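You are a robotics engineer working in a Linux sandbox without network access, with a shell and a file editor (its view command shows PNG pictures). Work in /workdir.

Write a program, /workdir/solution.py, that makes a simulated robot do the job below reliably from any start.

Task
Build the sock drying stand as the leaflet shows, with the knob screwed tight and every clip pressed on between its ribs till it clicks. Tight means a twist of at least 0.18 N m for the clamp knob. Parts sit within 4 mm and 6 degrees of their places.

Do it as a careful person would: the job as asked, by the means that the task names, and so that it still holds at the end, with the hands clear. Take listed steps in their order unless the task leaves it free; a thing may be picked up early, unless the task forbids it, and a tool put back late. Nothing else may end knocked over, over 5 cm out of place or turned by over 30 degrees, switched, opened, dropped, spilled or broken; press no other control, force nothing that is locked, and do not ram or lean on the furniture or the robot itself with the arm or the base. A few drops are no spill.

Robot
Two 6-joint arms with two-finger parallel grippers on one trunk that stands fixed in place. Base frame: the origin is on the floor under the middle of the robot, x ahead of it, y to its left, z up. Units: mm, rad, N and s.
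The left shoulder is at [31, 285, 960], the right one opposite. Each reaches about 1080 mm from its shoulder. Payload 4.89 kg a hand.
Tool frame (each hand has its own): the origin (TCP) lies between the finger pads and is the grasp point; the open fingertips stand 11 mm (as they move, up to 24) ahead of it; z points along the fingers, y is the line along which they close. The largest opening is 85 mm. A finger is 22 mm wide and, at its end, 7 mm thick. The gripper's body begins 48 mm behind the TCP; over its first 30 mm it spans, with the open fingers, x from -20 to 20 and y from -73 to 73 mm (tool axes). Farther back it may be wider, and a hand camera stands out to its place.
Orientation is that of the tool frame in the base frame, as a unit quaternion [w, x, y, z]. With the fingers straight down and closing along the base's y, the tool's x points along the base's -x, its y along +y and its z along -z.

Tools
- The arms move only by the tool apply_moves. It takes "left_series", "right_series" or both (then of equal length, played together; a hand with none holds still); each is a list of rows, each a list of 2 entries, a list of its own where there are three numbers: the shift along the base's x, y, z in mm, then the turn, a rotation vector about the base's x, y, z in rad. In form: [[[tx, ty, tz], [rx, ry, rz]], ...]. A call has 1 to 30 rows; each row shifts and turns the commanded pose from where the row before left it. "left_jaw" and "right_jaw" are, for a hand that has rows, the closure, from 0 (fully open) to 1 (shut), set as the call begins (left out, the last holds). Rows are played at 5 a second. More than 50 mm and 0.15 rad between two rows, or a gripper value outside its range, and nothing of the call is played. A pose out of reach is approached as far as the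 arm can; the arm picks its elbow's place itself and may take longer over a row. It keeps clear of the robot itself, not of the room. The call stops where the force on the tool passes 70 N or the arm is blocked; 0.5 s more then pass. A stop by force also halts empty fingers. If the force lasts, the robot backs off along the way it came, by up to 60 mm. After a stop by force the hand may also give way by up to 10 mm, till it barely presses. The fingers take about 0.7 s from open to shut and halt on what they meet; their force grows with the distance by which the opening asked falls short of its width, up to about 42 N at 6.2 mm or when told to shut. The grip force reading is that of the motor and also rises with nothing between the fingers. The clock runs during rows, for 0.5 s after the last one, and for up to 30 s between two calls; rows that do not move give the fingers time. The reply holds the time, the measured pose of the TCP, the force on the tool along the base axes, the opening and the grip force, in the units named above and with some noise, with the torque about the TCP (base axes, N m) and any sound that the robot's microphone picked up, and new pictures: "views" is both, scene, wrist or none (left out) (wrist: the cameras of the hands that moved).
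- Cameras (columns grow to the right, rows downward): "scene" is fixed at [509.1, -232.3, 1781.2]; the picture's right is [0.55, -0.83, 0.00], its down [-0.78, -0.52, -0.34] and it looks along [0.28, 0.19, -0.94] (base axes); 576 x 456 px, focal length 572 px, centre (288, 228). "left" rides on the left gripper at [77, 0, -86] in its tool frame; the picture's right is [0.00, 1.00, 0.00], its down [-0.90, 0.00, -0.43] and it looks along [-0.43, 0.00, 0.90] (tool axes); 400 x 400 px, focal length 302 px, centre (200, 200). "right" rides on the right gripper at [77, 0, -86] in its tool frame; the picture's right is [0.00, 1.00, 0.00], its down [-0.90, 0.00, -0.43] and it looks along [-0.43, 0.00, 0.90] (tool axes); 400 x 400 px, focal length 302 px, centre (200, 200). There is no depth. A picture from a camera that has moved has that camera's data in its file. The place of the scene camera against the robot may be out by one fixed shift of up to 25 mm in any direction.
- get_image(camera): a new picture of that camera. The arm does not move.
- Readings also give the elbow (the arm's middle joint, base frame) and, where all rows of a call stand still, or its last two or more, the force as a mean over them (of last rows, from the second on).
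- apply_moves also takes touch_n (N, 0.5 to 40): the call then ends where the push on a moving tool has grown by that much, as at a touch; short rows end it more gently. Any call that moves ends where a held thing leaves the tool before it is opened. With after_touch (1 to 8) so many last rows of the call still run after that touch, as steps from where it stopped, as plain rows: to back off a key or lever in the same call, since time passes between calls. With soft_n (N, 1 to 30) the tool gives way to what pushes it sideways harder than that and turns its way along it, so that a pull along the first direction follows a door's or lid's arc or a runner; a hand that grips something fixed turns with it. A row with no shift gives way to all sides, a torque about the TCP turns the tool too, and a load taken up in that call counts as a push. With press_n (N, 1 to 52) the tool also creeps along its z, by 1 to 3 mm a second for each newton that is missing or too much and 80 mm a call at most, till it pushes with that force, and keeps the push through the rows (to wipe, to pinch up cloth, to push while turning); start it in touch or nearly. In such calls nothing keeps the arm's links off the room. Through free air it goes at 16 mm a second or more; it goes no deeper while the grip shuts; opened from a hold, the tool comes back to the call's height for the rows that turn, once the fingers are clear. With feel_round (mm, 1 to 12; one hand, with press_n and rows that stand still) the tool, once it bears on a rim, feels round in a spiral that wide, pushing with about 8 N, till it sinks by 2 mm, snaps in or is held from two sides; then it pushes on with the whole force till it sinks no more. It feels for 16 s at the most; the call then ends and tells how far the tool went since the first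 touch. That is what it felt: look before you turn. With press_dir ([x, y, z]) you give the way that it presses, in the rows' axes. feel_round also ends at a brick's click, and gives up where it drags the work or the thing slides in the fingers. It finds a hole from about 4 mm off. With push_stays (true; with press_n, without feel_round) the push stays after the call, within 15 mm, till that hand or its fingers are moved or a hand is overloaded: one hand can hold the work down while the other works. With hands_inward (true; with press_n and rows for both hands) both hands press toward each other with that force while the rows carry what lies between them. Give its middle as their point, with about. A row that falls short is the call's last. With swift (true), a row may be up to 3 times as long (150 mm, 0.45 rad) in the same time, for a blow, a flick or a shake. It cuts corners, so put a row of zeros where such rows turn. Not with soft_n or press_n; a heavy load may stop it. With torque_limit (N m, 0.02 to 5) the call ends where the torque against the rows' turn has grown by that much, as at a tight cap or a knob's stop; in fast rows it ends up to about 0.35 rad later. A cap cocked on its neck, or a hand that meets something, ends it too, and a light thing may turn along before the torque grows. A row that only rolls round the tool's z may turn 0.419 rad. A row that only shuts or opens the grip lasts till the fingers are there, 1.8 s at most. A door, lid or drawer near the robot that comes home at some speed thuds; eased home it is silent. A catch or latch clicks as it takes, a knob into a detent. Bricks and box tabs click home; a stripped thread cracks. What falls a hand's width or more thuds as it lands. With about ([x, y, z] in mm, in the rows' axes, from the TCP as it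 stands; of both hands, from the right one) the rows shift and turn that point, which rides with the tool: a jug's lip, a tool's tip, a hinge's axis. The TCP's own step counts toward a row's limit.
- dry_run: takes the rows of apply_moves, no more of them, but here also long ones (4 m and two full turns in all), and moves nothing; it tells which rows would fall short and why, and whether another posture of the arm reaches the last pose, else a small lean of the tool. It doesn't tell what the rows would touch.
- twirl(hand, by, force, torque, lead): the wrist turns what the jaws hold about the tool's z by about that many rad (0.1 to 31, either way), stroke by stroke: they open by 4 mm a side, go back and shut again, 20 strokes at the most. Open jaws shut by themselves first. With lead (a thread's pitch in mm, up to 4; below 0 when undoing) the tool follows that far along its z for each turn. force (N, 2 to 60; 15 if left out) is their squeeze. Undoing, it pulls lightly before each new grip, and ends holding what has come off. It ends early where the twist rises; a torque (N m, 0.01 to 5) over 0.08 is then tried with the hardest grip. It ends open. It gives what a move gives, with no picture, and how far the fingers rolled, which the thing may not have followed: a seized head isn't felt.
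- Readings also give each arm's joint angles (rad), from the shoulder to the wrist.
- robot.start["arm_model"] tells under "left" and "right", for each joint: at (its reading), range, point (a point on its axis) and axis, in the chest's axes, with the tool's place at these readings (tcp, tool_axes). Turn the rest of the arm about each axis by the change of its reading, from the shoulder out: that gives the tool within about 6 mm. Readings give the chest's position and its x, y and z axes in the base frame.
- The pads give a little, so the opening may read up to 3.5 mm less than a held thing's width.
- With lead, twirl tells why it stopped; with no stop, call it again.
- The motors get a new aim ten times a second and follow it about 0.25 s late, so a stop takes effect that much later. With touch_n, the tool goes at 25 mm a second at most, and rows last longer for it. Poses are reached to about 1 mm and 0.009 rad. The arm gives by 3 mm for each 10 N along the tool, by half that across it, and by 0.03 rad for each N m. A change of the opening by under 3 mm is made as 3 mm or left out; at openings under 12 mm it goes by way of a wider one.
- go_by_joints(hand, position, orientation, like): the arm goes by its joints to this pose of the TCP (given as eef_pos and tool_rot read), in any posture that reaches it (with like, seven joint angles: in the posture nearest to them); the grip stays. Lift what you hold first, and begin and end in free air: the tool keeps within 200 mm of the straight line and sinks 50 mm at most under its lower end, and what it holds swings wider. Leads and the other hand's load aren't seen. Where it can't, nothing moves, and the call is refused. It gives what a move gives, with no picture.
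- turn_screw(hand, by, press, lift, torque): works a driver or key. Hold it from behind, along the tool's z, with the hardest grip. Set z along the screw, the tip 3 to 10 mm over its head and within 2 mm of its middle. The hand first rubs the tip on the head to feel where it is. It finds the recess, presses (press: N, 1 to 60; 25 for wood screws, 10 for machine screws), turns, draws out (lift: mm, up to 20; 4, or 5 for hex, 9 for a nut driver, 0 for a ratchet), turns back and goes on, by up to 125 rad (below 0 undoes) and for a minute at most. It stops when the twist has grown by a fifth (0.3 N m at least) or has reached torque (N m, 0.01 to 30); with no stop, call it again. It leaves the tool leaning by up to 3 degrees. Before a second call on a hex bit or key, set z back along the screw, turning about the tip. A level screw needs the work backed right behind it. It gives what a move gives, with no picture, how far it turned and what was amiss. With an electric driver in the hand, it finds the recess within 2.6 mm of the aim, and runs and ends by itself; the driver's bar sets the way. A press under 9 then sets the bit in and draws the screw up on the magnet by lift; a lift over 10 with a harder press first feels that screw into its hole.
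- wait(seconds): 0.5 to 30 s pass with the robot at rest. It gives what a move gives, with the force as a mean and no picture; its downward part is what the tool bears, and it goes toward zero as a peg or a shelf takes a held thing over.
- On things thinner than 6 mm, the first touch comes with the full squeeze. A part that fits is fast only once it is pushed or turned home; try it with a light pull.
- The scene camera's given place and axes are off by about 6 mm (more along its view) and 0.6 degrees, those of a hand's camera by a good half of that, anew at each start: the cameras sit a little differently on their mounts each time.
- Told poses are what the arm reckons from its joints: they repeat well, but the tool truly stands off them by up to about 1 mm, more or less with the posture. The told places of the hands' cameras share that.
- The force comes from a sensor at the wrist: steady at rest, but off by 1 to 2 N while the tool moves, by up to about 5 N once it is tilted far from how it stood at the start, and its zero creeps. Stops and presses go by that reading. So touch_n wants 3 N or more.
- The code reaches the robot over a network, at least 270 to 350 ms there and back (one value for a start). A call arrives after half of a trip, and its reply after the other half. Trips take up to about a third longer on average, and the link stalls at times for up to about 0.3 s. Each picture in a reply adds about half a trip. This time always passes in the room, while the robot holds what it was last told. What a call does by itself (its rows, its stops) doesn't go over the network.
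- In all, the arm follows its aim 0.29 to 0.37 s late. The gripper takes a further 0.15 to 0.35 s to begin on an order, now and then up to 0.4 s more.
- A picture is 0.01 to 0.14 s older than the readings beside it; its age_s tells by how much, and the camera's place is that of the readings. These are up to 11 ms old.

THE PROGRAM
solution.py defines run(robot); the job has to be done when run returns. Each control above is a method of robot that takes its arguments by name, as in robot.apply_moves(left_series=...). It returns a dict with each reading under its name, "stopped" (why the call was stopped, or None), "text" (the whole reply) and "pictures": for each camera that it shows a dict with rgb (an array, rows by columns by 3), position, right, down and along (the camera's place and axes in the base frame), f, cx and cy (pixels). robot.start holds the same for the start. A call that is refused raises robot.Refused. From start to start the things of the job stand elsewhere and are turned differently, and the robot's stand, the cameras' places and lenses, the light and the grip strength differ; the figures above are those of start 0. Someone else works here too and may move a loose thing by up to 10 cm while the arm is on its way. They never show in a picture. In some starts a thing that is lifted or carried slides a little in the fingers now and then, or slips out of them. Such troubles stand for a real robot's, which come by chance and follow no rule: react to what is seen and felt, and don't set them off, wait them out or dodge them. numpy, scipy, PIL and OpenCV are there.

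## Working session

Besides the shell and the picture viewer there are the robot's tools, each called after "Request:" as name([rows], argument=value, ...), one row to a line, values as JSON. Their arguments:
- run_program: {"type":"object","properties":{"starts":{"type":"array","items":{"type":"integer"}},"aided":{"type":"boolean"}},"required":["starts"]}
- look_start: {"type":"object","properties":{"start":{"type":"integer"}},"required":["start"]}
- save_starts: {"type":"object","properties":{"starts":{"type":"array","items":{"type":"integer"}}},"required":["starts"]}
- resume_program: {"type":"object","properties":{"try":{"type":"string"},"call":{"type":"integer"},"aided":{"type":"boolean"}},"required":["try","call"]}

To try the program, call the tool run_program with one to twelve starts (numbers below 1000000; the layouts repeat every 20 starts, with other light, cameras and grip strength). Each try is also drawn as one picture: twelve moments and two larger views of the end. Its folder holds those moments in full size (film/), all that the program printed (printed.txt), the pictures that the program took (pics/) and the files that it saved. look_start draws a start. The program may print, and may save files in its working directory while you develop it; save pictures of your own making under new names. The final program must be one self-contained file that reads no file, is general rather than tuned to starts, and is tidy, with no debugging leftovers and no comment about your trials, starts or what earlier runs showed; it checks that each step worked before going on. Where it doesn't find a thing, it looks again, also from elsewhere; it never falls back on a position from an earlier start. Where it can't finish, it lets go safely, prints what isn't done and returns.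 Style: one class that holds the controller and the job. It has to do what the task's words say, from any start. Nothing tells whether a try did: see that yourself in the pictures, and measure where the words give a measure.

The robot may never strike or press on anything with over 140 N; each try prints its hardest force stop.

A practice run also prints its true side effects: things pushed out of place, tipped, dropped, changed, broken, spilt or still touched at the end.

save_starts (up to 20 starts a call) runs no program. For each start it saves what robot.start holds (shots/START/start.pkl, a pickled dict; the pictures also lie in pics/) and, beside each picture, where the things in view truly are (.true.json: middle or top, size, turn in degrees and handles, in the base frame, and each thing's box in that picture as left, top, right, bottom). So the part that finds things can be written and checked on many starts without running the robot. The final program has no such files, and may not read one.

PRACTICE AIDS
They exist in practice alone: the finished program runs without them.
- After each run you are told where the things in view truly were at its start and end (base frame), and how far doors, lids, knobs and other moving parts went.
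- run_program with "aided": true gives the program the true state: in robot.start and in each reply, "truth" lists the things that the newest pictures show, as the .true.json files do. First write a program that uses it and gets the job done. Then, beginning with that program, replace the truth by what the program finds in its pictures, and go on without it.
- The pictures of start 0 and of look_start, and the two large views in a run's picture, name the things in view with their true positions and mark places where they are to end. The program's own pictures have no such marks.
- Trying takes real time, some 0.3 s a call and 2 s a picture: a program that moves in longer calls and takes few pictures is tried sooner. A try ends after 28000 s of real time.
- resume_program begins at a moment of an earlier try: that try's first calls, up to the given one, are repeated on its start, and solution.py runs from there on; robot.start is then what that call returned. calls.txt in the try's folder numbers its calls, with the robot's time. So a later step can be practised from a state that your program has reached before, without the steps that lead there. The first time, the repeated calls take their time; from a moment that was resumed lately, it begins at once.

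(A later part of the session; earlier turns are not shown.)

```bash
cd /workdir; sed -n 330,790p src/d_job.py | head -240
```

```text
                 if grasp.final for option in itertools.islice(
                     (option for _, option in by_cost(self.seatings(seats, taker, grasp, taker.joints))
                      if seat_station(taker, kind, option.pose, grasp, things)), 1)]
        pairs = [(cost + more, giver, grasp, taker, take, option) for cost, giver, grasp, _ in self.picks(part, at)
                 for more, taker, take, option in takes if taker is not giver]
        for cost, giver, grasp, taker, take, option in by_cost(pairs):
            meetings = self.meetings(kind, giver, grasp, taker, take, places, costs, things)
            if hands_fit(grasp, take) and station(giver, kind, at, grasp, things):
                for meeting in meetings:
                    return Record(cost=cost, part=part, arm=giver, grasp=grasp, meeting=meeting, take=take, seat=option)
        return None

    @staticmethod
    def meetings(kind, giver, grasp, taker, take, places, costs, things):
        """Free poses of a part at which the two hands hold it from above, each from its own side."""
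        first, second = grasp.pose[:3, 2], take.pose[:3, 2]
        upright = tool_axes(-Z, giver.mirror[1] * Y) @ tool_axes(unit(first + second), unit(first - second)).T
        headings = (0, 0.35, -0.35, 0.7, -0.7)
        poses = np.array([pose(place - rotation @ SHAPES[kind].middle, rotation) for heading in headings
                          for rotation in [turn(heading * Z) @ upright] for place in places])
        giving, taking = solve(giver, poses @ grasp.pose, 2 * SPARE), solve(taker, poses @ take.pose, 2 * SPARE)
        costs = np.add.outer(np.abs(headings), costs).ravel() + 0 * (giving + taking)[:, 0]
        for k in np.argsort(costs)[:min(60, np.isfinite(costs).sum())]:
            held = things + [make_thing(kind, poses[k])]
            givers, takers = body(giver, giving[k], grasp.width), body(taker, taking[k], take.width)
            if clearance(np.hstack([givers, takers]), things, None, CRUISE)[0] > 2 * FREE and all(
                    way_out(arm, tool, -tool[:3, 2], 48, held, width + SLACK, None, other[0]) is not None
                    for arm, tool, width, other in ((giver, poses[k] @ grasp.pose, grasp.width, takers),
                                                    (taker, poses[k] @ take.pose, take.width, givers))):
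                yield poses[k]

    def free_spots(self, part):
        """The (cost, point) of roomy places among the parts, near this one and in easy reach."""
        low, high = self.area
        points = box(np.arange(low[0] + 40, high[0] - 40, 15), np.arange(low[1] + 30, high[1] - 30, 15), (TABLE + 8,))
        room = np.min([distance_to(thing, points) for thing in without(self.things, part)] + [self.off_track(points)], 0)
        reach = np.min([apart(points, arm.base) for arm in self.arms], 0)
        costs = (3 * ramp(room, part.shape.radius + 50, 20) + ramp(reach, 760, 1060) * 5 + ramp(points[:, 0], low[0] + 90, low[0])
                 + apart(points, middle_of(part)) / 400 + 6 * ramp(apart(points, self.site[:3, 3]), 250, 150))
        costs[room < 25] = np.inf
        spots = []
        while len(spots) < 24 and costs.min() < np.inf:
            spots.append((costs.min() + self.whim(), points[costs.argmin()] * (1, 1, 0)))
            costs[apart(points, spots[-1][1]) < 40] = np.inf
        return spots

    def plan_set_down(self, part, picks, suits=None):
        """One of these grasps, and a place on the table for the part that suits what is to follow."""
        kind, things = part.kind, without(self.things, part)
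        future = things + finished_stand(self.site)
        targets = [(cost + 3 * rank, shifted(pose(rotation=k * 30 * DEGREE * Z) @ way.poses[0], point))
                   for cost, point in self.free_spots(part) for rank, way in SET_DOWN[kind] for k in range(12)]
        poses = np.array([at for _, at in targets]).reshape(-1, 4, 4)
        options = []
        for cost, arm, grasp, start in picks:
            tools = poses @ grasp.pose
            costs = ([more for more, _ in targets] + 3 * (1 + tools[:, 2, 2])
                     + 0.3 * np.abs(solve(arm, tools, SPARE) - start).max(1))
            usable = np.nonzero(np.isfinite(costs) & (tools[:, 2, 2] < -0.45))[0]
            if len(usable) and (arm.part or station(arm, kind, part.pose, grasp, things)):
                options += [(cost + costs[k], arm, grasp, k) for k in usable]
        refused = set()
        for cost, arm, grasp, k in by_cost(options)[:1500]:
            at = poses[k]
            corners = placed(at, part.shape.corners)[:, :2]
            if k in refused or (corners < self.area[0]).any() or (corners > self.area[1]).any():
                continue
            points = placed(at, part_points(kind))
            if min([distance_to(thing, points).min() for thing in things] + [self.off_track(points).min()]) < 10:
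                refused.add(k)
            elif station(arm, kind, at, grasp, future):
                if not suits or suits(part, at):
                    return Record(cost=cost, part=part, arm=arm, grasp=grasp, meeting=None, seat=None, spot=at)
                refused.add(k)
        return None

    def plan_rake(self, part):
        """A way to draw a part that no grasp gets at to where one may."""
        things = without(self.things, part)
        options = [(hook.cost + apart(middle_of(part), arm.base) / 50 - length / 50 + self.whim(), arm, hook, length)
                   for arm in self.arms for hook in hooks(part, arm.base) for length in (45, 75, 110)]
        for cost, arm, hook, length in by_cost(options):
            tool, shifts = part.pose @ hook.pose, np.linspace(0, length * hook.pull, 8)
            joints = solve(arm, [shifted(tool, shift) for shift in shifts], STRETCHED)
            points = (hook.points + shifts[1:, None]).reshape(-1, 3)
            if (np.isfinite(joints).all() and points[:, 0].min() > self.area[0][0]
                    and clearance(body(arm, joints, 0), things).min() > 2
                    and all(distance_to(thing, points).min() > -1 for thing in things)):
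                back = way_out(arm, tool, -tool[:3, 2], 48, self.things, 0)
                if back is not None:
                    return Record(cost=cost, part=part, arm=arm, hook=hook, back=back, shift=shifts[-1])
        return None

    def plan(self, kind):
        """The next move towards seating a part of this kind, by the simplest means that there is."""
        def one_step_left(part, at):
            return self.plan_direct(part, at) or (kind == "arm" and self.plan_handover(part, at))

        parts = self.loose(kind)
        neighbours = [thing for thing in without(self.loose(), *parts)
                      if any(distance_to(thing, [middle_of(part)])[0] < 110 for part in parts)]
        means = ((parts, lambda part: self.plan_direct(part, part.pose)),
                 (parts * (kind == "arm"), lambda part: self.plan_handover(part, part.pose)),
                 (parts, lambda part: self.plan_set_down(part, self.picks(part, part.pose), one_step_left)),
                 (parts * (kind != "arm"), lambda part: self.plan_handover(part, part.pose)),
                 (parts, lambda part: self.plan_set_down(part, self.picks(part, part.pose))),
                 ([part for part in parts if not self.picks(part, part.pose)], self.plan_rake),
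                 (neighbours, lambda part: self.plan_set_down(part, self.picks(part, part.pose))),
                 (parts, self.plan_rake))
        for candidates, planner in means:
            plans = list(filter(None, map(planner, candidates)))
            if plans:
                return min(plans, key=lambda plan: plan.cost)
        self.lose(*parts)
        raise RuntimeError(f"no hand can get at the {kind}")

    def off_track(self, points, site=None):
        """How far points lie from the track along which the foot has yet to slide."""
        start, end = self.of_kind("foot")[0].pose[:3, 3], (self.site if site is None else site)[:3, 3]
        return np.min([apart(points, point) for point in np.linspace(start, end, 12)], 0) - 85

    def choose_site(self):
        """Picks a place for the stand that both hands reach all round, with the fewest parts to clear away."""
        foot = self.of_kind("foot")[0].pose
        outlines = [(thing.kind in SEATS, placed(thing.pose, part_points(thing.kind)))
                    for thing in without(self.things, *self.of_kind("foot"))]
        options = []
        for point in box(np.arange(0, 101, 15) + max(self.area[0][0] + 75, 715), np.arange(-90, 61, 15), (TABLE,)):
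            cost = max(apart(point, arm.base) - 810 + 30 * arm.mirror[1] for arm in self.arms) / 20
            for movable, points in outlines:
                track = self.off_track(points, pose(point)).min()
                cost += (max(track < 12, ramp(apart(points.mean(0), point), 210, 130)) if movable else 20 * (track < 15))
            options.append((cost, point))
        _, point = by_cost(options)[0]
        turned = (SITE_HEADING - heading_of(foot) + QUARTER / 2) % QUARTER - QUARTER / 2
        self.site = pose(point, (heading_of(foot) + turned) * Z)

    def out_of_the_way(self, part, at):
        """Whether a part in this pose is off the foot's track, and can be taken from beside the stand."""
        if self.off_track(placed(at, part_points(part.kind))).min() < 10:
            return False
        fixed = finished_stand(self.site) + self.of_kind("leaflet", "batten")
        return (part.kind in ("pole", "hub") or apart(placed(at, part.shape.middle), self.site[:3, 3]) > 260
                or any(station(arm, part.kind, at, grasp, fixed)
                       for _, arm, grasp, _ in by_cost(self.picks(part, at)) if grasp.cost < 2.5))

    # ------------------------------------------------------------------------ handling

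    def take(self, arm, part, grasp):
        """From a pose behind it, closes the fingers on a part."""
        tool, start = part.pose @ grasp.pose, arm.tool
        behind = shifted(tool, -tool[:3, 2] * norm((tool - start)[:3, 3]))
        if np.isnan(solve(arm, [behind, tool])).any():
            raise RuntimeError(f"the {part.kind} lies out of reach")
        if self.feel_along(arm, behind, tool) < 3:
            self.move(arm, opening=0)
            if -3.5 < arm.opening - grasp.width < 2.5:
                offset = (inverse(tool) @ arm.tool)[:3, 3] * (1, 0, 1)
                arm.part, arm.grasp = part, Record(pose=grasp.pose @ pose(offset), width=grasp.width)
                return
            self.move(arm, opening=grasp.width + SLACK)
        self.move(arm, straight(arm.tool, behind, 25))
        if not self.other(arm).part:
            self.doubt(tool[:3, 3], 45)
            self.lose(part)
        raise RuntimeError(f"the fingers did not get the {part.kind}")

    def release(self, arm):
        """Lets go and draws back along the fingers.  Gives the view from there."""
        opening, arm.part = arm.grasp.width + SLACK, None
        direction = -arm.tool[:3, 2]
        back = way_out(arm, arm.tool, direction, 48, self.things, opening, None, self.spheres(self.other(arm)), 0)
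        way = straight(arm.tool, shifted(arm.tool, 60 * direction) if back is None else back, 20)
        self.move(arm, opening=opening)
        return self.move(arm, way, still=2, look=True)

    def carry_out(self, plan):
        """Picks a part up, hands it over if need be, and seats it or sets it down."""
        arm, part = plan.arm, plan.part
        stops = station(arm, part.kind, part.pose, plan.grasp, without(self.things, part))
        self.use(arm)
        before = part.pose
        self.see_lying(self.travel(arm, stops.back, plan.grasp.width + SLACK), part)
        if rows_needed([before, part.pose])[0] > 0.2:
            stops = station(arm, part.kind, part.pose, plan.grasp, without(self.things, part))
            if not stops:
                return
        self.take(arm, part, plan.grasp)
        lead = stops.above
        if plan.meeting is not None:
            arm, lead = self.hand_over(arm, plan, lead), None
        if plan.seat:
            self.seat_part(arm, plan.seat, lead)
        else:
            self.set_down(arm, plan.spot, lead)

    def rake(self, plan):
        arm, part = plan.arm, plan.part
        self.use(arm)
        self.see_lying(self.travel(arm, plan.back, 0), part)
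        tool = part.pose @ plan.hook.pose
        if np.isnan(solve(arm, tool)).any():
            raise RuntimeError(f"the {part.kind} lies out of reach")
        self.feel_along(arm, shifted(tool, 40 * unit(Z - tool[:3, 2])), tool)
        self.feel_along(arm, shifted(arm.tool, plan.shift))
        self.displace(part, pose((arm.tool - tool)[:3, 3] * (0.7, 0.7, 0)))
        self.lose(part)
        self.move(arm, straight(arm.tool, shifted(arm.tool, 60 * Z), 20))

    def hand_over(self, giver, plan, lead):
        """Passes a part to the other hand, and gives that hand."""
        part, taker = giver.part, self.other(giver)
        self.see_held(self.travel(giver, plan.meeting @ giver.grasp.pose, lead=lead), giver)
        tool, opening = part.pose @ plan.take.pose, plan.take.width + SLACK
        back = way_out(taker, tool, -tool[:3, 2], 48, self.things, opening, None, self.spheres(giver), 0)
        if back is None:
            raise RuntimeError("the hands cannot meet")
        view = self.travel(taker, back, opening)
        if giver.opening < giver.grasp.width - 5:
            giver.part = None
            self.lose(part)
            raise RuntimeError(f"the {part.kind} slipped out of the hand")
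        self.refit(view, part, OFFERED, part.pose, hiding=[Record(shape=gripper_shape(round(giver.opening)), pose=giver.tool)])
        giver.grasp.pose = inverse(part.pose) @ giver.tool
        self.take(taker, part, plan.take)
        self.release(giver)
        self.use(taker)
        return taker

    def set_down(self, arm, at, lead=None):
        part = arm.part
        stops = station(arm, part.kind, at, arm.grasp, without(self.things, part))
        above = stops.above if stops else shifted(at @ arm.grasp.pose, 70 * Z)
        self.see_held(self.travel(arm, above, lead=lead), arm)
        tool = at @ arm.grasp.pose
        if self.feel_along(arm, shifted(tool, (above - tool)[:3, 3] * Z), shifted(tool, -3 * Z)) > 12:
            self.move(arm, straight(arm.tool, above, 25))
            self.lose(*[thing for thing in without(self.loose(), part) if distance_to(thing, [at[:3, 3]])[0] < 80])
            raise RuntimeError(f"something lies where the {part.kind} was to go")
        view = self.release(arm)
```

```bash
cd /workdir; sed -n 570,790p src/d_job.py
```

```text
        part.pose = at
        self.see_lying(view, part)

    def seat_part(self, arm, option, lead):
        """Puts the held part into its seat, lets go, and looks whether it sits there."""
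        part, where = arm.part, SEATS[arm.part.kind]
        for nudge in (0, 1.2, -1.2):
            at = seat_pose(part.kind, option.base, option.place)
            stops = seat_station(arm, part.kind, at, arm.grasp, without(self.things, part))
            if not stops:
                raise RuntimeError(f"the {part.kind} sits askew in the hand")
            view = self.travel(arm, stops.above, lead=lead)
            self.see_held(view, arm)
            if not self.see_stand(view):
                self.lose(*self.of_kind("foot"))
                raise RuntimeError("the stand is not where it was")
            at = seat_pose(part.kind, option.base, option.place)
            tool = at @ pose(nudge * X) @ arm.grasp.pose
            over = shifted(tool, (where.entry + 6) * Z)
            self.move(arm, straight(arm.tool, over, 15), still=2)
            if self.push_home(arm, over, tool):
                break
            lead = shifted(arm.tool, (over - arm.tool)[2, 3] * Z + 8 * Z)
            self.feel_along(arm, lead)
        else:
            raise RuntimeError(f"the {part.kind} does not go into its seat")
        view = self.release(arm)
        part.pose, part.base = option.base.pose @ option.place, option.base
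        self.see_stand(view)
        if not self.shows_seated(view, part):
            part.base = None
            self.lose(part)
            raise RuntimeError(f"the {part.kind} did not stay in its seat")

    def push_home(self, arm, over, tool):
        """Lowers the held part into its seat.  Tells whether it went all the way, a clip with its click."""
        def height():
            return (arm.tool - tool)[2, 3]

        arm.clicked, down = False, dict(press_dir=[0, 0, -1])
        self.feel_along(arm, over, shifted(tool, -5 * Z), step=4)
        allowed = 3.5 if arm.part.kind == "knob" else 7
        if height() > allowed:
            self.move(arm, still=3, press_n=10, feel_round=3, **down)
        if height() > allowed or arm.part.kind not in ("blue", "yellow"):
            return height() <= allowed
        for force in (13, 22, 32):
            if not arm.clicked:
                self.move(arm, still=3, press_n=force, **down)
        return arm.clicked

    def slide_foot(self):
        """Draws the foot by its socket to the stand's site."""
        foot = self.of_kind("foot")[0]
        things = without(self.things, foot)
        for _, arm, grasp, _ in by_cost(self.picks(foot, foot.pose)):
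            start, end = foot.pose @ grasp.pose, self.site @ grasp.pose
            joints, opening = solve(arm, straight(start, end, 20), SPARE), grasp.width + SLACK
            back = way_out(arm, start, -start[:3, 2], 72, self.things, opening)
            if back is not None and np.isfinite(joints).all() and clearance(body(arm, joints, opening), things).min() > 5:
                break
        else:
            raise RuntimeError("no hand can slide the foot")
        self.use(arm)
        self.see_lying(self.travel(arm, back, opening), foot)
        self.take(arm, foot, grasp)
        self.move(arm, straight(arm.tool, self.site @ arm.grasp.pose, 14), still=2)
        view = self.release(arm)
        foot.pose = pose(foot.pose[:3, 3] * (1, 1, 0) + TABLE * Z, heading_of(foot.pose) * Z)
        self.see_lying(view, foot)

    def tighten(self):
        """Screws the knob down stroke by stroke, till it resists with the twist that is wanted."""
        knob, swing = self.of_kind("knob")[0], 2.8
        arm = min(self.arms, key=lambda arm: apart(arm.base, knob.pose[:3, 3]) - 30 * (arm is self.busy))
        grasp = next(grasp for grasp in grasps("knob", np.eye(4), -np.inf) if grasp.final)
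        tools = [pose(knob.pose[:3, 3] + 4.5 * Z, k * QUARTER * Z) @ grasp.pose for k in range(4)]
        tool, joints = min(zip(tools, solve(arm, tools)), key=lambda pair: np.nan_to_num(abs(pair[1][5]), nan=9))
        tool, opening = tool @ pose(rotation=(-swing - arm.mirror[1] * joints[5]) * Z), grasp.width + SLACK
        self.use(arm)
        self.travel(arm, shifted(tool, 45 * Z), opening, look=False)
        if self.feel_along(arm, tool) > 3:
            raise RuntimeError("the fingers do not get round the knob")

        def rolls(start, end, step):
            angles = np.linspace(start, end, int(abs(end - start) / step) + 2)[1:]
            return [tool @ pose(rotation=angle * Z) for angle in angles]

        for _ in range(12):
            idle = self.reply[f"{arm.name}_wrist_torque"][2]
            self.move(arm, opening=0)
            if abs(arm.opening - grasp.width) > 6:
                self.move(arm, opening=opening)
                raise RuntimeError("the fingers did not get the knob")
            sink = -Z * min(PITCH * swing / np.pi, (inverse(knob.base.pose) @ knob.pose)[2, 3] - 216)
            tool, knob.pose, free_run = shifted(tool, sink), shifted(knob.pose, sink), np.clip(30 - self.screwed, 0, 2 * swing)
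            self.move(arm, [tool] + rolls(0, free_run, ROW_ROLL) + rolls(free_run, 2 * swing, 0.12), still=0, torque_limit=TIGHT)
            angle = arm.mirror[1] * arm.joints[5] + swing
            self.screwed += angle
            if self.reply["stopped"] and self.screwed > 25:
                self.move(arm, still=3)
                self.tight = True
                break
            self.move(arm, opening=opening)
            self.move(arm, rolls(angle, 0, ROW_ROLL))
        arm.grasp = grasp
        view = self.release(arm)
        if not self.tight:
            raise RuntimeError("the knob does not get tight")
        self.square_up(knob)
        self.see_stand(view)

    def square_up(self, knob):
        """The tight knob has pressed the hub and the arms level."""
        for part in self.built(*PLAY):
            height = PLAY[part.kind][0]
            level = pose(placed(part.pose, height * Z) - height * Z, heading_of(part.pose) * Z)
            self.displace(part, level @ inverse(part.pose))
        knob.pose = knob.base.pose @ pose(216 * Z)

    def inspect(self):
        """Looks the finished stand over from above; a clip that is gone has to be found again."""
        view = self.look_at(middle_of(self.of_kind("hub")[0]), 250)
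        if view and self.see_stand(view):
            for clip in self.of_kind("blue", "yellow"):
                if not self.shows_seated(view, clip):
                    clip.base = None
                    self.lose(clip)
        self.inspected = not self.lost

    # ------------------------------------------------------------------------ the course of the job

    def step(self):
        """Does the next thing that is due.  Tells whether there was any."""
        holder = next((arm for arm in self.arms if arm.part), None)
        due = [kind for kind in SEATS if self.loose(kind)]
        if self.area is None:
            self.survey()
        elif holder:
            self.put_away(holder)
        elif self.lost:
            self.search()
        elif self.site is None:
            self.choose_site()
        elif "pole" in due and self.clear_site():
            pass
        elif not self.tight and set(due) <= {"blue", "yellow"}:
            self.tighten()
        elif due:
            plan = self.plan(due[0])
            (self.rake if hasattr(plan, "hook") else self.carry_out)(plan)
        elif not self.inspected:
            self.inspect()
        else:
            return False
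        return True

    def clear_site(self):
        """Moves one part out of the way, or else the foot to its site.  Tells whether there was need."""
        parts = [part for part in self.loose() if not self.out_of_the_way(part, part.pose)]
        plans = [self.plan_set_down(part, self.picks(part, part.pose), self.out_of_the_way) for part in parts]
        if any(plans):
            self.carry_out(min(filter(None, plans), key=lambda plan: plan.cost))
            return True
        foot = self.of_kind("foot")[0]
        if apart(foot.pose[:3, 3], self.site[:3, 3]) > 10 or norm(turn_between(foot.pose, self.site)) > 0.12:
            self.slide_foot()
            return True
        return False

    def put_away(self, arm):
        """Frees a hand of the part that a setback has left in it."""
        plan = arm.part.kind != "foot" and self.plan_set_down(arm.part, [(0, arm, arm.grasp, arm.joints)])
        if plan:
            self.use(arm)
            self.set_down(arm, plan.spot)
        else:
            self.let_go(arm)

    def let_go(self, arm):
        """Lowers a held part till something bears it, and opens the hand."""
        part = arm.part
        self.feel_along(arm, shifted(arm.tool, (TABLE - 3 - placed(part.pose, part.shape.corners)[:, 2].min()) * Z))
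        self.release(arm)
        self.lose(part)

    def attempt(self, action, *arguments):
        """Gives an action's result, or counts a setback and gives True."""
        try:
            return action(*arguments)
        except (RuntimeError, self.robot.Refused) as trouble:
            print(f"Setback: {trouble}.")
            self.setbacks += 1
            return True

    def build(self):
        for _ in range(MOST_STEPS):
            setbacks = self.setbacks
            if not self.attempt(self.step) or self.setbacks >= MOST_SETBACKS:
                break
            for arm in self.arms * (self.setbacks > setbacks):
                self.attempt(self.back_off, arm)
        for arm in self.arms:
            if arm.part:
                self.attempt(self.let_go, arm)
            self.attempt(self.back_off, arm)
            self.attempt(self.park, arm)
        undone = [f"{missing} x {kind}" for kind in SEATS
                  if (missing := COUNTS[kind] - len(self.built(kind)))]
        undone += ["the knob is not tight"] * (not self.tight)
        print("Not done: " + ", ".join(undone) + "." if undone else "The stand is built.")


def run(robot):
    StandBuilder(robot).build()
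```

```bash
cd /workdir; cat src/a_geom.py
```

```text
"""Builds the sock drying stand of the leaflet.

Foot, pole, hub, four arms, knob, blue clips on the inner slots, yellow clips on the outer ones.
Every thing is a model of convex solids that is fitted to the hand cameras' pictures.  A planner
chooses hands and grasps, with a set-down or a handover where one grasp will not do.
Lengths are in mm, angles in rad, and poses are 4 x 4 matrices in the base frame.
"""
import functools
import itertools
from types import SimpleNamespace as Record

import cv2
import numpy as np
from scipy.spatial import ConvexHull
from scipy.spatial.distance import cdist
from scipy.spatial.transform import Rotation

cv2.setNumThreads(1)

# ---------------------------------------------------------------------------- geometry

X, Y, Z = np.eye(3)
QUARTER = np.pi / 2
DEGREE = np.pi / 180
TABLE = 740.0
HANDS = ("left", "right")
norm, inverse = np.linalg.norm, np.linalg.inv


def turn(vector):
    return cv2.Rodrigues(np.array(vector, float))[0]


def turn_between(start, end):
    """The rotation vector, in base axes, that turns one pose into another."""
    return Rotation.from_matrix(end[:3, :3] @ start[:3, :3].T).as_rotvec()


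def pose(place=(0, 0, 0), rotation=(0, 0, 0)):
    """A pose from a place and a rotation vector or matrix."""
    result = np.eye(4)
    result[:3, :3] = rotation if np.ndim(rotation) == 2 else turn(rotation)
    result[:3, 3] = place
    return result


def shifted(start, shift):
    return pose(start[:3, 3] + shift, start[:3, :3])


def placed(at, points):
    return np.asarray(points, float) @ at[:3, :3].T + at[:3, 3]


def unit(vector):
    return vector / norm(vector, axis=-1, keepdims=True)


def heading_of(at):
    return np.arctan2(at[1, 0] - at[0, 1], at[0, 0] + at[1, 1])


def apart(a, b):
    """The level distance between points."""
    return norm((np.asarray(a) - b)[..., :2], axis=-1)


def tool_axes(pointing, closing):
    return np.column_stack([np.cross(closing, pointing), closing, pointing])


def box(xs, ys, zs):
    return np.array(list(itertools.product(xs, ys, zs)), float)


def square(half, zs):
    return box((-half, half), (-half, half), zs)


def drum(radius, zs, sides):
    angles = np.arange(sides) * 2 * np.pi / sides
    return np.array([(radius * np.cos(a), radius * np.sin(a), z) for z in zs for a in angles])


def slab(half, outline):
    """A solid of an outline in (y, z) that reaches equally far to both sides along x."""
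    return np.array([(x, y, z) for x in (-half, half) for y, z in outline], float)


def rectangle(x, y, half_x, half_y, z):
    return np.array([(x + a * half_x, y + b * half_y, z)
                     for a, b in ((1, 1), (-1, 1), (-1, -1), (1, -1))], float)


def make_shape(solids, rims=()):
    """A union of convex solids (colour, corners), with the rims (colour, loop, facing) of holes.

    Each edge keeps the two planes that meet in it and a point on its near side.  A rim's
    second plane faces no camera, so that it counts as an outline whenever its face is seen.
    """
    planes, edges = [], []
    for colour, corners in solids:
        faces = ConvexHull(corners).equations
        faces = faces[np.unique(faces.round(3) + 0.0, axis=0, return_index=True)[1]]
        planes.append(faces)
        touches = np.abs(corners @ faces[:, :3].T + faces[:, 3]) < 1e-2
        for i, j in zip(*np.nonzero(np.triu(touches.astype(int) @ touches.T > 1, 1))):
            first, second = faces[touches[i] & touches[j]][:2]
            edges.append((corners[i], corners[j], first, second, corners.mean(0), colour, False))
    for colour, loop, facing in rims:
        for a, b in zip(loop, np.roll(loop, -1, 0)):
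            edges.append((a, b, np.append(facing, -facing @ a), (0, 0, 0, -1),
                          a + b - loop.mean(0), colour, True))
    most = max(map(len, planes))
    corners = np.vstack([points for _, points in solids])
    middle = (corners.min(0) + corners.max(0)) / 2
    names = ("a", "b", "first", "second", "near", "colour", "rim")
    return Record(
        colours=np.array([colour for colour, _ in solids]), corners=corners,
        splits=np.cumsum([len(points) for _, points in solids])[:-1],
        planes=np.array([np.pad(faces, ((0, most - len(faces)), (0, 0)), "edge") for faces in planes]),
        edges=Record(**dict(zip(names, map(np.array, zip(*edges))))),
        middle=middle, half=corners.max(0) - middle, radius=norm(corners - middle, axis=1).max())


def distance_to(thing, points):
    """A lower bound of each point's distance from a thing, negative within it."""
    shape, local = thing.shape, placed(inverse(thing.pose), points)
    by_faces = (shape.planes[..., :3] @ local.T + shape.planes[..., 3:]).max(1).min(0)
    by_box = norm(np.maximum(np.abs(local - shape.middle) - shape.half, 0), axis=1)
    return np.where(by_box > 0, np.maximum(by_faces, by_box), by_faces)


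def middle_of(thing):
    return placed(thing.pose, thing.shape.middle)


# ---------------------------------------------------------------------------- the things

BATTEN_TOP = 24.0
DISC_TOP = 12.0


def clip_shape(colour):
    leg = ([(6.5, 34), (10.5, 34), (10.5, 48), (6.5, 48)],
           [(8.5, 0), (13.4, 0), (15.8, 23), (15.8, 29.76), (10.5, 34), (6.5, 34), (6.5, 30)],
           [(18.3, 0), (23, 0), (23, 24), (15.8, 29.76), (15.8, 23)])
    return make_shape([(colour, box((-8, 8), (-10.5, 10.5), (48, 53)))]
                      + [(colour, slab(8, [(side * y, z) for y, z in outline]))
                         for outline in leg for side in (1, -1)])


SHAPES = dict(
    foot=make_shape([("grey", np.vstack([drum(85, (0, 8.6), 64), drum(81, (DISC_TOP,), 64)])),
                     ("grey", square(16, (DISC_TOP, 44)))],
                    [("grey", rectangle(0, 0, 8.5, 8.5, 44), Z)]),
    pole=make_shape([("mirror", square(8, (0, 201))), ("steel", drum(4, (201, 231), 8)),
                     ("white", box((-8.1, -7.9), (-8, 8), (0, 201))),
                     ("teal", square(13, (32, 38))), ("teal", square(13, (172, 178)))]),
    hub=make_shape([("teal", square(29, (0, 24)))],
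                   [("teal", rectangle(*hole, z), facing) for z, facing in ((24, Z), (0, -Z))
                    for hole in ((0, 0, 8.5, 8.5), (20, 0, 4.5, 5.5), (-20, 0, 4.5, 5.5),
                                 (0, 20, 5.5, 4.5), (0, -20, 5.5, 4.5))]),
    arm=make_shape([("white", box((-6, 130), (-6, 6), (0, 14))),
                    ("white", np.vstack([box((-4, 4), (-5, 5), (0, -16)), box((-2.5, 2.5), (-3.5, 3.5), (-20,))]))]
                   + [("white", box((x - 1, x + 1), (-6, 6), (14, 17))) for x in (41.7, 62.2, 98, 118.3)]),
    knob=make_shape([("teal", drum(24.2, (0, 4), 24)), ("teal", drum(16.3, (4, 22), 24))]
                    + [("teal", box((-18, 18), (-1.8, 1.8), (4, 22)) @ turn(k * QUARTER / 2 * Z)) for k in range(4)],
                    [("teal", drum(4.25, (z,), 8), facing) for z, facing in ((22, Z), (0, -Z))]),
    blue=clip_shape("blue"),
    yellow=clip_shape("yellow"),
    batten=make_shape([("tan", box((-35, 35), (-90, 90), (0, BATTEN_TOP)))]),
    leaflet=make_shape([("white", np.vstack([box((0, 200), (-210, 210), (0,)), box((100,), (-210, 210), (266,))]))]))


def make_thing(kind, at):
    """A thing; once it is built into the stand, base is the part that bears it."""
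    return Record(kind=kind, shape=SHAPES[kind], pose=at, base=None)


def without(things, *unwanted):
    return [thing for thing in things if not any(thing is other for other in unwanted)]


def lying(kind, rotation):
    """The pose of a part that is so turned and lies on the table, its middle over the origin."""
    shape, at = SHAPES[kind], pose(rotation=rotation)
    x, y, _ = placed(at, shape.middle)
    return shifted(at, (-x, -y, TABLE - placed(at, shape.corners)[:, 2].min()))


def fingertip(opening):
    """How far the fingertips stand ahead of the TCP."""
    return np.sqrt(57.1 ** 2 - (opening / 2 - 4.9) ** 2) - 32.5


@functools.lru_cache(maxsize=None)
def gripper_shape(opening):
    """The fingers as they hide things from the hand's own camera."""
    inner, tip = opening / 2, fingertip(opening)
    outlines = ((11, [(inner, tip), (inner + 7.5, tip), (inner + 7.5, tip - 37.5), (inner, tip - 37.5)]),
                (9, [(inner + 7, tip - 2), (inner + 16, tip - 12), (inner + 18, tip - 37), (inner + 7, tip - 37)]),
                (15, [(inner + 1, tip - 36), (inner + 18, tip - 28), (inner + 33, tip - 50), (inner + 1, tip - 52)]),
                (21, [(inner + 1, tip - 42), (inner + 33, tip - 46), (74, -78), (60, -100), (5, -100), (5, -85)]))
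    return make_shape([("dark", slab(half, [(side * y, z) for y, z in outline]))
                       for half, outline in outlines for side in (1, -1)])
```

```bash
cd /workdir; cat src/c_plan.py
```

```text
# ---------------------------------------------------------------------------- the robot's arms

UPPER_ARM, FOREARM, SIDESTEP, WRIST, HAND = 425.0, 392.0, 134.0, 100.0, 242.0
SPARE = np.array([0.1, 0.1, 0.28, 0.15, 0.1, 0.15])      # joint travel that a plan leaves for corrections
STRETCHED = SPARE * (1, 1, 0.25, 1, 1, 1)                # the same for a part that lies far off
ROW_SHIFT, ROW_TURN, ROW_ROLL, MOST_ROWS = 46.0, 0.138, 0.4, 30
FREE = 12.0                # clearance of fast moves
CRUISE = TABLE + 55        # no loose part stands higher than this


def make_arm(start, hand):
    """An arm's data.  The left arm is worked out as the mirror image of the right one."""
    model = start["arm_model"][hand]
    limits = np.delete(model["range"], 2, 0) + (0.04, -0.04)
    limits[4] = 0.25, 2.8
    return Record(name=hand, base=np.add(start["chest position"], model["point"][0]), limits=limits,
                  mirror=np.array([1, -1 if hand == "left" else 1, 1]), mount=0 * X, part=None, clicked=False)


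def dot(a, b):
    return (a * b).sum(-1)


def swung(angle, first, second):
    """The directions at these angles from a first axis towards a second one."""
    return np.cos(angle)[..., None] * first + np.sin(angle)[..., None] * second


def solve(arm, tools, spare=0.0):
    """The joint angles for tool poses, with the elbow up; nan where a pose is out of range."""
    tools = np.asarray(tools)
    across, pointing = tools[..., :3, 0] * arm.mirror, tools[..., :3, 2] * arm.mirror
    wrist = (tools[..., :3, 3] - arm.base) * arm.mirror - HAND * pointing
    with np.errstate(invalid="ignore"):
        heading = np.arctan2(wrist[..., 1], wrist[..., 0]) - np.arcsin(SIDESTEP / apart(wrist, 0))
        out, side = swung(heading, X, Y), swung(heading, Y, -X)
        pitch = np.arctan2(-dot(pointing, out), -pointing[..., 2])
        axis = swung(pitch, out, -Z)
        far, high = dot(wrist - WRIST * axis, out), (wrist - WRIST * axis)[..., 2]
        elbow = np.arccos((far ** 2 + high ** 2 - UPPER_ARM ** 2 - FOREARM ** 2) / (2 * UPPER_ARM * FOREARM))
        shoulder = np.arctan2(far, high) - np.arctan2(FOREARM * np.sin(elbow), UPPER_ARM + FOREARM * np.cos(elbow))
        roll = np.arctan2(dot(np.cross(across, axis), pointing), -dot(across, axis))
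        joints = np.stack([heading, shoulder, elbow, shoulder + elbow - pitch,
                           np.arccos(dot(pointing, side)), roll], -1)
        within = ((joints > arm.limits[:, 0] + spare) & (joints < arm.limits[:, 1] - spare)).all(-1)
    return np.where(within[..., None], joints, np.nan)


def forward(arm, joints):
    """The tool poses for rows of joint angles, and spheres (x, y, z, radius) that cover the links."""
    heading, shoulder, elbow, wrist, bend, roll = np.atleast_2d(joints).T
    out, side, pitch = swung(heading, X, Y), swung(heading, Y, -X), shoulder + elbow - wrist
    upper, fore = UPPER_ARM * swung(shoulder, Z, out), FOREARM * swung(shoulder + elbow, Z, out)
    axis, pointing = swung(pitch, out, -Z), swung(bend, side, swung(pitch, -Z, -out))
    across = swung(roll, -axis, np.cross(axis, pointing)) * arm.mirror
    knuckle = upper + fore + SIDESTEP * side
    tools = np.tile(np.eye(4), (len(heading), 1, 1))
    tools[:, :3] = np.stack([across, np.cross(pointing * arm.mirror, across), pointing * arm.mirror,
                             arm.base + (knuckle + WRIST * axis + HAND * pointing) * arm.mirror], -1)
    links = ([(k * upper + 138 * side, 70) for k in (0.5, 0.75, 1)]
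             + [(upper + k * fore + 7 * side, 62 - 12 * k) for k in np.linspace(0, 1, 9)]
             + [(knuckle - k * side, 52) for k in (160, 90, 45)] + [(knuckle + k * axis, 52) for k in (-30, 10, 55)])
    return tools, np.stack([np.column_stack([arm.base + centre * arm.mirror, np.full(len(centre), radius)])
                            for centre, radius in links], 1)


@functools.lru_cache(maxsize=None)
def hand_spheres(opening):
    """Spheres that cover the gripper, its camera and the last joint, in tool axes."""
    inner, tip = opening / 2, fingertip(opening)
    half = ([(x, inner + 3.75, tip - z, 3.75) for x in (-7, 0, 7) for z in (3.75, 12, 22, 32)]
            + [(x, inner + 10, tip - z, 8) for x in (-4, 4) for z in (16, 28)]
            + [(0, inner + 19, tip - 44, 17), (0, 25, -68, 23), (0, 53, -68, 24), (0, 38, -95, 32)])
    return np.array(half + [(x, -y, z, radius) for x, y, z, radius in half]
                    + [(0, 0, -70, 23), (66, 0, -100, 33), (86, 0, -103, 33)]
                    + [(0, 0, -z, 49) for z in (105, 140, 175, 210, 245, 275)])


@functools.lru_cache(maxsize=None)
def part_points(kind):
    """Points all along a part's edges."""
    edges = SHAPES[kind].edges
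    points = np.vstack([np.linspace(a, b, 2 + int(norm(b - a) / 10)) for a, b in zip(edges.a, edges.b)])
    return points[np.unique(np.round(points / 7) + 0.0, axis=0, return_index=True)[1]]


def body(arm, joints, opening, load=None):
    """For each row of joint angles, the spheres of the whole arm and of a load (kind, pose in the tool).

    With several openings, the fingers are covered at each of them.
    """
    tools, links = forward(arm, joints)
    own = np.vstack([hand_spheres(round(each)) for each in np.atleast_1d(opening)])
    if load:
        own = np.vstack([own, np.pad(placed(load[1], part_points(load[0])), ((0, 0), (0, 1)))])
    centres = own[:, :3] @ tools[:, :3, :3].transpose(0, 2, 1) + tools[:, None, :3, 3]
    return np.hstack([np.dstack([centres, np.tile(own[:, 3], (len(tools), 1))]), links])


def clearance(spheres, things, other=None, floor=TABLE):
    """For each row of spheres, its least gap to a floor, to things and to the other arm's spheres."""
    centres, radii = spheres[..., :3], spheres[..., 3]
    gaps = centres[..., 2] - radii - floor
    for thing in things:
        way = centres - middle_of(thing)
        near = dot(way, way) < (radii + thing.shape.radius + 2 * FREE) ** 2
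        if near.any():
            gaps[near] = np.minimum(gaps[near], distance_to(thing, centres[near]) - radii[near])
    if other is not None:
        ways = cdist(centres.reshape(-1, 3), other[:, :3]) - other[:, 3]
        gaps = np.minimum(gaps, ways.min(1).reshape(gaps.shape) - radii)
    return gaps.min(1)


def rows_needed(tools):
    """For each step between these poses, the share of a row that it takes."""
    tools = np.asarray(tools)
    cosines = ((tools[1:, :3, :3] * tools[:-1, :3, :3]).sum((1, 2)) - 1) / 2
    return np.maximum(norm(np.diff(tools[:, :3, 3], axis=0), axis=1) / ROW_SHIFT,
                      np.arccos(np.clip(cosines, -1, 1)) / ROW_TURN)


def straight(start, end, step=ROW_SHIFT):
    """The poses, one a row, along a straight way."""
    shift, rotation = end[:3, 3] - start[:3, 3], turn_between(start, end)
    count = int(max(norm(shift) / step, norm(rotation) / ROW_TURN)) + 1
    return [pose(start[:3, 3] + k / count * shift, turn(k / count * rotation) @ start[:3, :3])
            for k in range(1, count + 1)]


def joint_way(arm, start, end, per_row=1):
    """The joint angles, so many a row, of an even move of all joints."""
    rows = int(10 * rows_needed(forward(arm, np.linspace(start, end, 11))[0]).max()) + 1
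    return np.linspace(start, end, per_row * rows + 1)[1:]


def route(arm, start, end, things, other, opening, load=None):
    """The tool poses, one a row, of a free way between two postures, or None."""
    def gaps(joints):
        spheres = body(arm, joints, opening, load)
        return np.array([clearance(spheres, [], None, CRUISE).min(), clearance(spheres, things, other).min()])

    def detours(joints):
        tool = forward(arm, joints)[0][0]
        inward = unit((arm.base - tool[:3, 3]) * (1, 1, 0))
        shifts = (0 * X, 50 * inward, 130 * inward, -150 * arm.mirror[1] * Y, -300 * arm.mirror[1] * Y)
        tools = [shifted(tool, up * Z + shift) for up in (25, 70, 130, 200, 280) for shift in shifts]
        if load:    # what slips out of the hand is to fall on the table
            tools = [via for via in tools if via[0, 3] > min(tool[0, 3] - 10, 680)]
        return [joints] + [via for via in solve(arm, tools, SPARE) if not np.isnan(via[0])]

    postures = detours(start)
    count = len(postures)
    postures += detours(end)
    places = forward(arm, postures)[0][:, :3, 3]
    least = {0: np.minimum(FREE, gaps(start)) - 2, count: np.minimum(FREE, gaps(end)) - 2}

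    @functools.lru_cache(maxsize=None)
    def free(a, b):
        needed = np.minimum(least.get(a, FREE), least.get(b, FREE))
        return a == b or (gaps(joint_way(arm, postures[a], postures[b], 3)) > needed).all()

    ways = [(0, a, b, count) for a in range(count) for b in range(count, len(postures))]
    for way in sorted(ways, key=lambda way: norm(np.diff(places[list(way)], axis=0), axis=1).sum()):
        if free(*way[:2]) and free(*way[2:]) and free(*way[1:3]):
            legs = [joint_way(arm, postures[a], postures[b]) for a, b in zip(way, way[1:]) if a != b]
            return list(forward(arm, np.vstack(legs))[0])
    return None


def way_out(arm, tool, direction, least, things, opening, load=None, other=None, spare=STRETCHED):
    """The nearest pose in free air, least or more along a straight line that the hand can follow."""
    for lengths in np.arange(0, 324, 12).reshape(3, -1):
        tools = np.array([shifted(tool, length * direction) for length in lengths])
        joints = solve(arm, tools, spare)
        reached = np.isnan(joints[:, 0]).cumsum() == 0
        if not reached[0]:
            return None
        spheres = body(arm, joints[reached], opening, load)
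        gaps = clearance(spheres, things, other)
        if lengths[0] == 0:
            needed = min(1, gaps[0] - 1) if load else 1    # a load starts out in touch with what bears it
        for at, length, gap, low in zip(tools, lengths, gaps, clearance(spheres, [], None, CRUISE)):
            if gap < needed:
                return None
            if length >= least and min(gap, low) > FREE and (
                    load or clearance(body(arm, solve(arm, at), 10), things)[0] > FREE / 2):
                return at
        if not reached[-1]:
            return None
    return None


# ---------------------------------------------------------------------------- grasps and seats

TILTS = np.array([0, 15, -15, 30, -30, 45, -45, 60, -60]) * DEGREE
SLACK = 18.0               # how much wider than a part the fingers open


def hold(closing, width, bite, beyond, toward=-Z, angles=(0, 180), final=(-1, -1), camera=0 * X,
         limit=np.inf, cost=0.0):
    """One way to hold a part, in its own axes.

    The fingers close on that width with their tips so far beyond the bite point.  They point at
    one of the angles (degrees) from toward, and reach no farther that way than limit.  At the
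    final angles, with the camera on that side, the hand can put the part into its seat.
    """
    return Record(**locals())


CLIP_HOLDS = [hold(Y, 21, (0, 0, 46), 9, angles=(0, 95), final=(0, 31), limit=-36),
              hold(X, 16, (0, 0, 40), 8, cost=1), hold(Z, 53, (0, 0, 26.5), 4, cost=3)]
HOLDS = dict(
    foot=[hold(axis, 32, (0, 0, 31), 10, limit=-15) for axis in (X, Y)],
    pole=[hold(axis, 16, (0, 0, z), 5, final=(40, 61), camera=-Z, cost=abs(z - 105) / 30)
          for axis in (X, Y) for z in (105, 75, 135)],
    hub=[hold(axis, 58, (0, 0, 12), 5, final=(0, 31)) for axis in (X, Y)],
    arm=[hold(Y, 12, (28, 0, 7), 4.5, final=(0, 31), camera=-X, limit=-1.5, angles=(0, 70)),
         hold(Y, 12, (80, 0, 7), 4.5, cost=1), hold(Z, 14, (80, 0, 7), 5), hold(Z, 14, (22, 0, 7), 5, cost=1),
         hold(X, 8, (0, 0, -8), 4, toward=Z, angles=(40, 50), cost=3)],
    knob=[way for axis in drum(1, (0,), 16)[1:8:2] for way in (
        hold(axis, 34.5, (0, 0, 15), 8, angles=(0, 95), final=(0, 16), limit=-6.5),
        hold(axis, 48, (0, 0, 2), 6, toward=Z, angles=(0, 95), cost=2))],
    blue=CLIP_HOLDS, yellow=CLIP_HOLDS)


def grasps(kind, at, floor):
    """The grasps of a part in a pose that keep the fingers above a floor; their poses are in its axes."""
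    up = at[2, :3]
    for way in HOLDS[kind]:
        if abs(way.closing @ up) > 0.3:
            continue
        down = unit((way.closing @ up) * way.closing - up)
        for tilt in TILTS:
            pointing = turn(tilt * way.closing) @ down
            angle = np.arccos(np.clip(pointing @ way.toward, -1, 1)) / DEGREE
            if not way.angles[0] <= angle <= way.angles[1]:
                continue
            corners = way.bite + way.beyond * pointing + np.outer((11, -11), np.cross(way.closing, pointing))
            corners -= way.toward * max(0, (corners @ way.toward).max() - way.limit)
            corners -= down * max(0, floor + 2.5 - placed(at, corners)[:, 2].min())
            for side in (1, -1):
                axes = tool_axes(pointing, side * way.closing)
                yield Record(pose=pose(corners.mean(0) - fingertip(way.width) * pointing, axes), width=way.width,
                             final=way.final[0] <= angle <= way.final[1] and axes[:, 0] @ way.camera >= 0,
                             cost=way.cost + 2 * tilt ** 2)


def hooks(part, base):
    """Ways to set the shut fingers behind a part and draw it along, best towards an arm's base.

    Each has the points of the part that will go with the fingers.
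    """
    points = placed(part.pose, part_points(part.kind))
    low = points[:, 2].min() + 6.5
    for swing, tilt, share in itertools.product((0, 0.5, -0.5, 1, -1, 1.6, -1.6), (0, 0.5, 0.78), (0.5, 0.13, 0.87)):
        pull = turn(swing * Z) @ unit((base - middle_of(part)) * (1, 1, 0))
        side = np.cross(pull, Z)
        across = points @ side - np.interp(share, (0, 1), ((points @ side).min(), (points @ side).max()))
        near = np.abs(across) < 16
        behind = (points @ pull - np.tan(tilt) * np.maximum(points[:, 2] - low, 0))[near].min() - 3.5 - 11 * np.cos(tilt)
        tip = behind * pull + (points[0] @ side - across[0]) * side + (low + 11 * np.sin(tilt)) * Z
        pointing = -np.cos(tilt) * Z - np.sin(tilt) * pull
        for closing in (side, -side):
            tool = pose(tip - fingertip(0) * pointing, tool_axes(pointing, closing))
            yield Record(pose=inverse(part.pose) @ tool, pull=pull, points=points if share == 0.5 else points[near],
                         cost=2 * abs(swing) + tilt + 2 * abs(share - 0.5))


def hands_fit(first, second):
    """Whether two open hands can be at these grasps of one part at the same time."""
    a, b = (hand_spheres(round(grasp.width + SLACK)) for grasp in (first, second))
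    return (cdist(placed(first.pose, a[:, :3]), placed(second.pose, b[:, :3])) - a[:, 3:] - b[:, 3]).min() > 2


def seat(base, places, turns, entry, rise, aside=0.0):
    """Where a kind goes on the part that bears it, and in how many turns about its own z.

    It may first touch at entry above its seat.  The hand stops to look at rise above it, and so far
    aside that the held part does not hide the other.
    """
    return Record(base=base, entry=entry, rise=rise, aside=aside,
                  poses=[place @ pose(rotation=2 * np.pi * k / turns * Z) for place in places for k in range(turns)])


THREAD, PITCH = 7.5, 1.25      # how far the knob goes down the stud once the threads meet, and how far a turn
SEATS = dict(
    pole=seat("foot", [pose((0, 0, 12))], 4, 32, 52),
    hub=seat("pole", [pose((0, 0, 178))], 4, 53, 71, 28),
    arm=seat("hub", [pose(rotation=k * QUARTER * Z) @ pose((20, 0, 24)) for k in range(4)], 1, 20, 50, 8),
    knob=seat("pole", [pose((0, 0, 216 + THREAD))], 4, 7.5, 27, 15),
    blue=seat("arm", [pose((52, 0, -34))], 2, 51, 69),
    yellow=seat("arm", [pose((108, 0, -34))], 2, 51, 69))
COUNTS = dict(foot=1, batten=1, hub=1, pole=1, knob=1, arm=4, blue=4, yellow=4)

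# The rests in which a part may be set down, each with the number of regrasps that it then still needs.
SET_DOWN = {kind: list(zip(ranks, RESTS[kind])) for kind, ranks in dict(
    pole=(0,), hub=(0, 1), knob=(0, 2, 1), arm=(1, 1, 0), blue=(0, 1), yellow=(0, 1)).items()}
SITE_HEADING = -13 * DEGREE    # the stand's arms then lie aslant to the reach of both hands

# The height at which a part pivots in its seat, and the play that it has there.
PLAY = dict(pole=(16, (0.7, 0.7, 1e-3, 0.02, 0.02, 0.03)), hub=(12, (0.3, 0.3, 1e-3, 0.03, 0.03, 0.02)),
            arm=(0, (0.2, 0.2, 1e-3, 1e-3, 0.04, 0.03)))


def seat_pose(kind, base, place):
    """The upright pose over which a part goes down into a seat of a base that may lean."""
    at, entry = base.pose @ place, SEATS[kind].entry
    return pose(placed(at, entry * Z) - entry * Z, heading_of(at) * Z)


def finished_stand(at):
    """The parts of the whole stand, with its foot in this pose."""
    things = [make_thing("foot", at)]
    for kind, where in SEATS.items():
        places = {tuple(place[:3, 3].round()): place for place in where.poses}.values()
        things += [make_thing(kind, base.pose @ place) for base in things if base.kind == where.base for place in places]
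    return things
```

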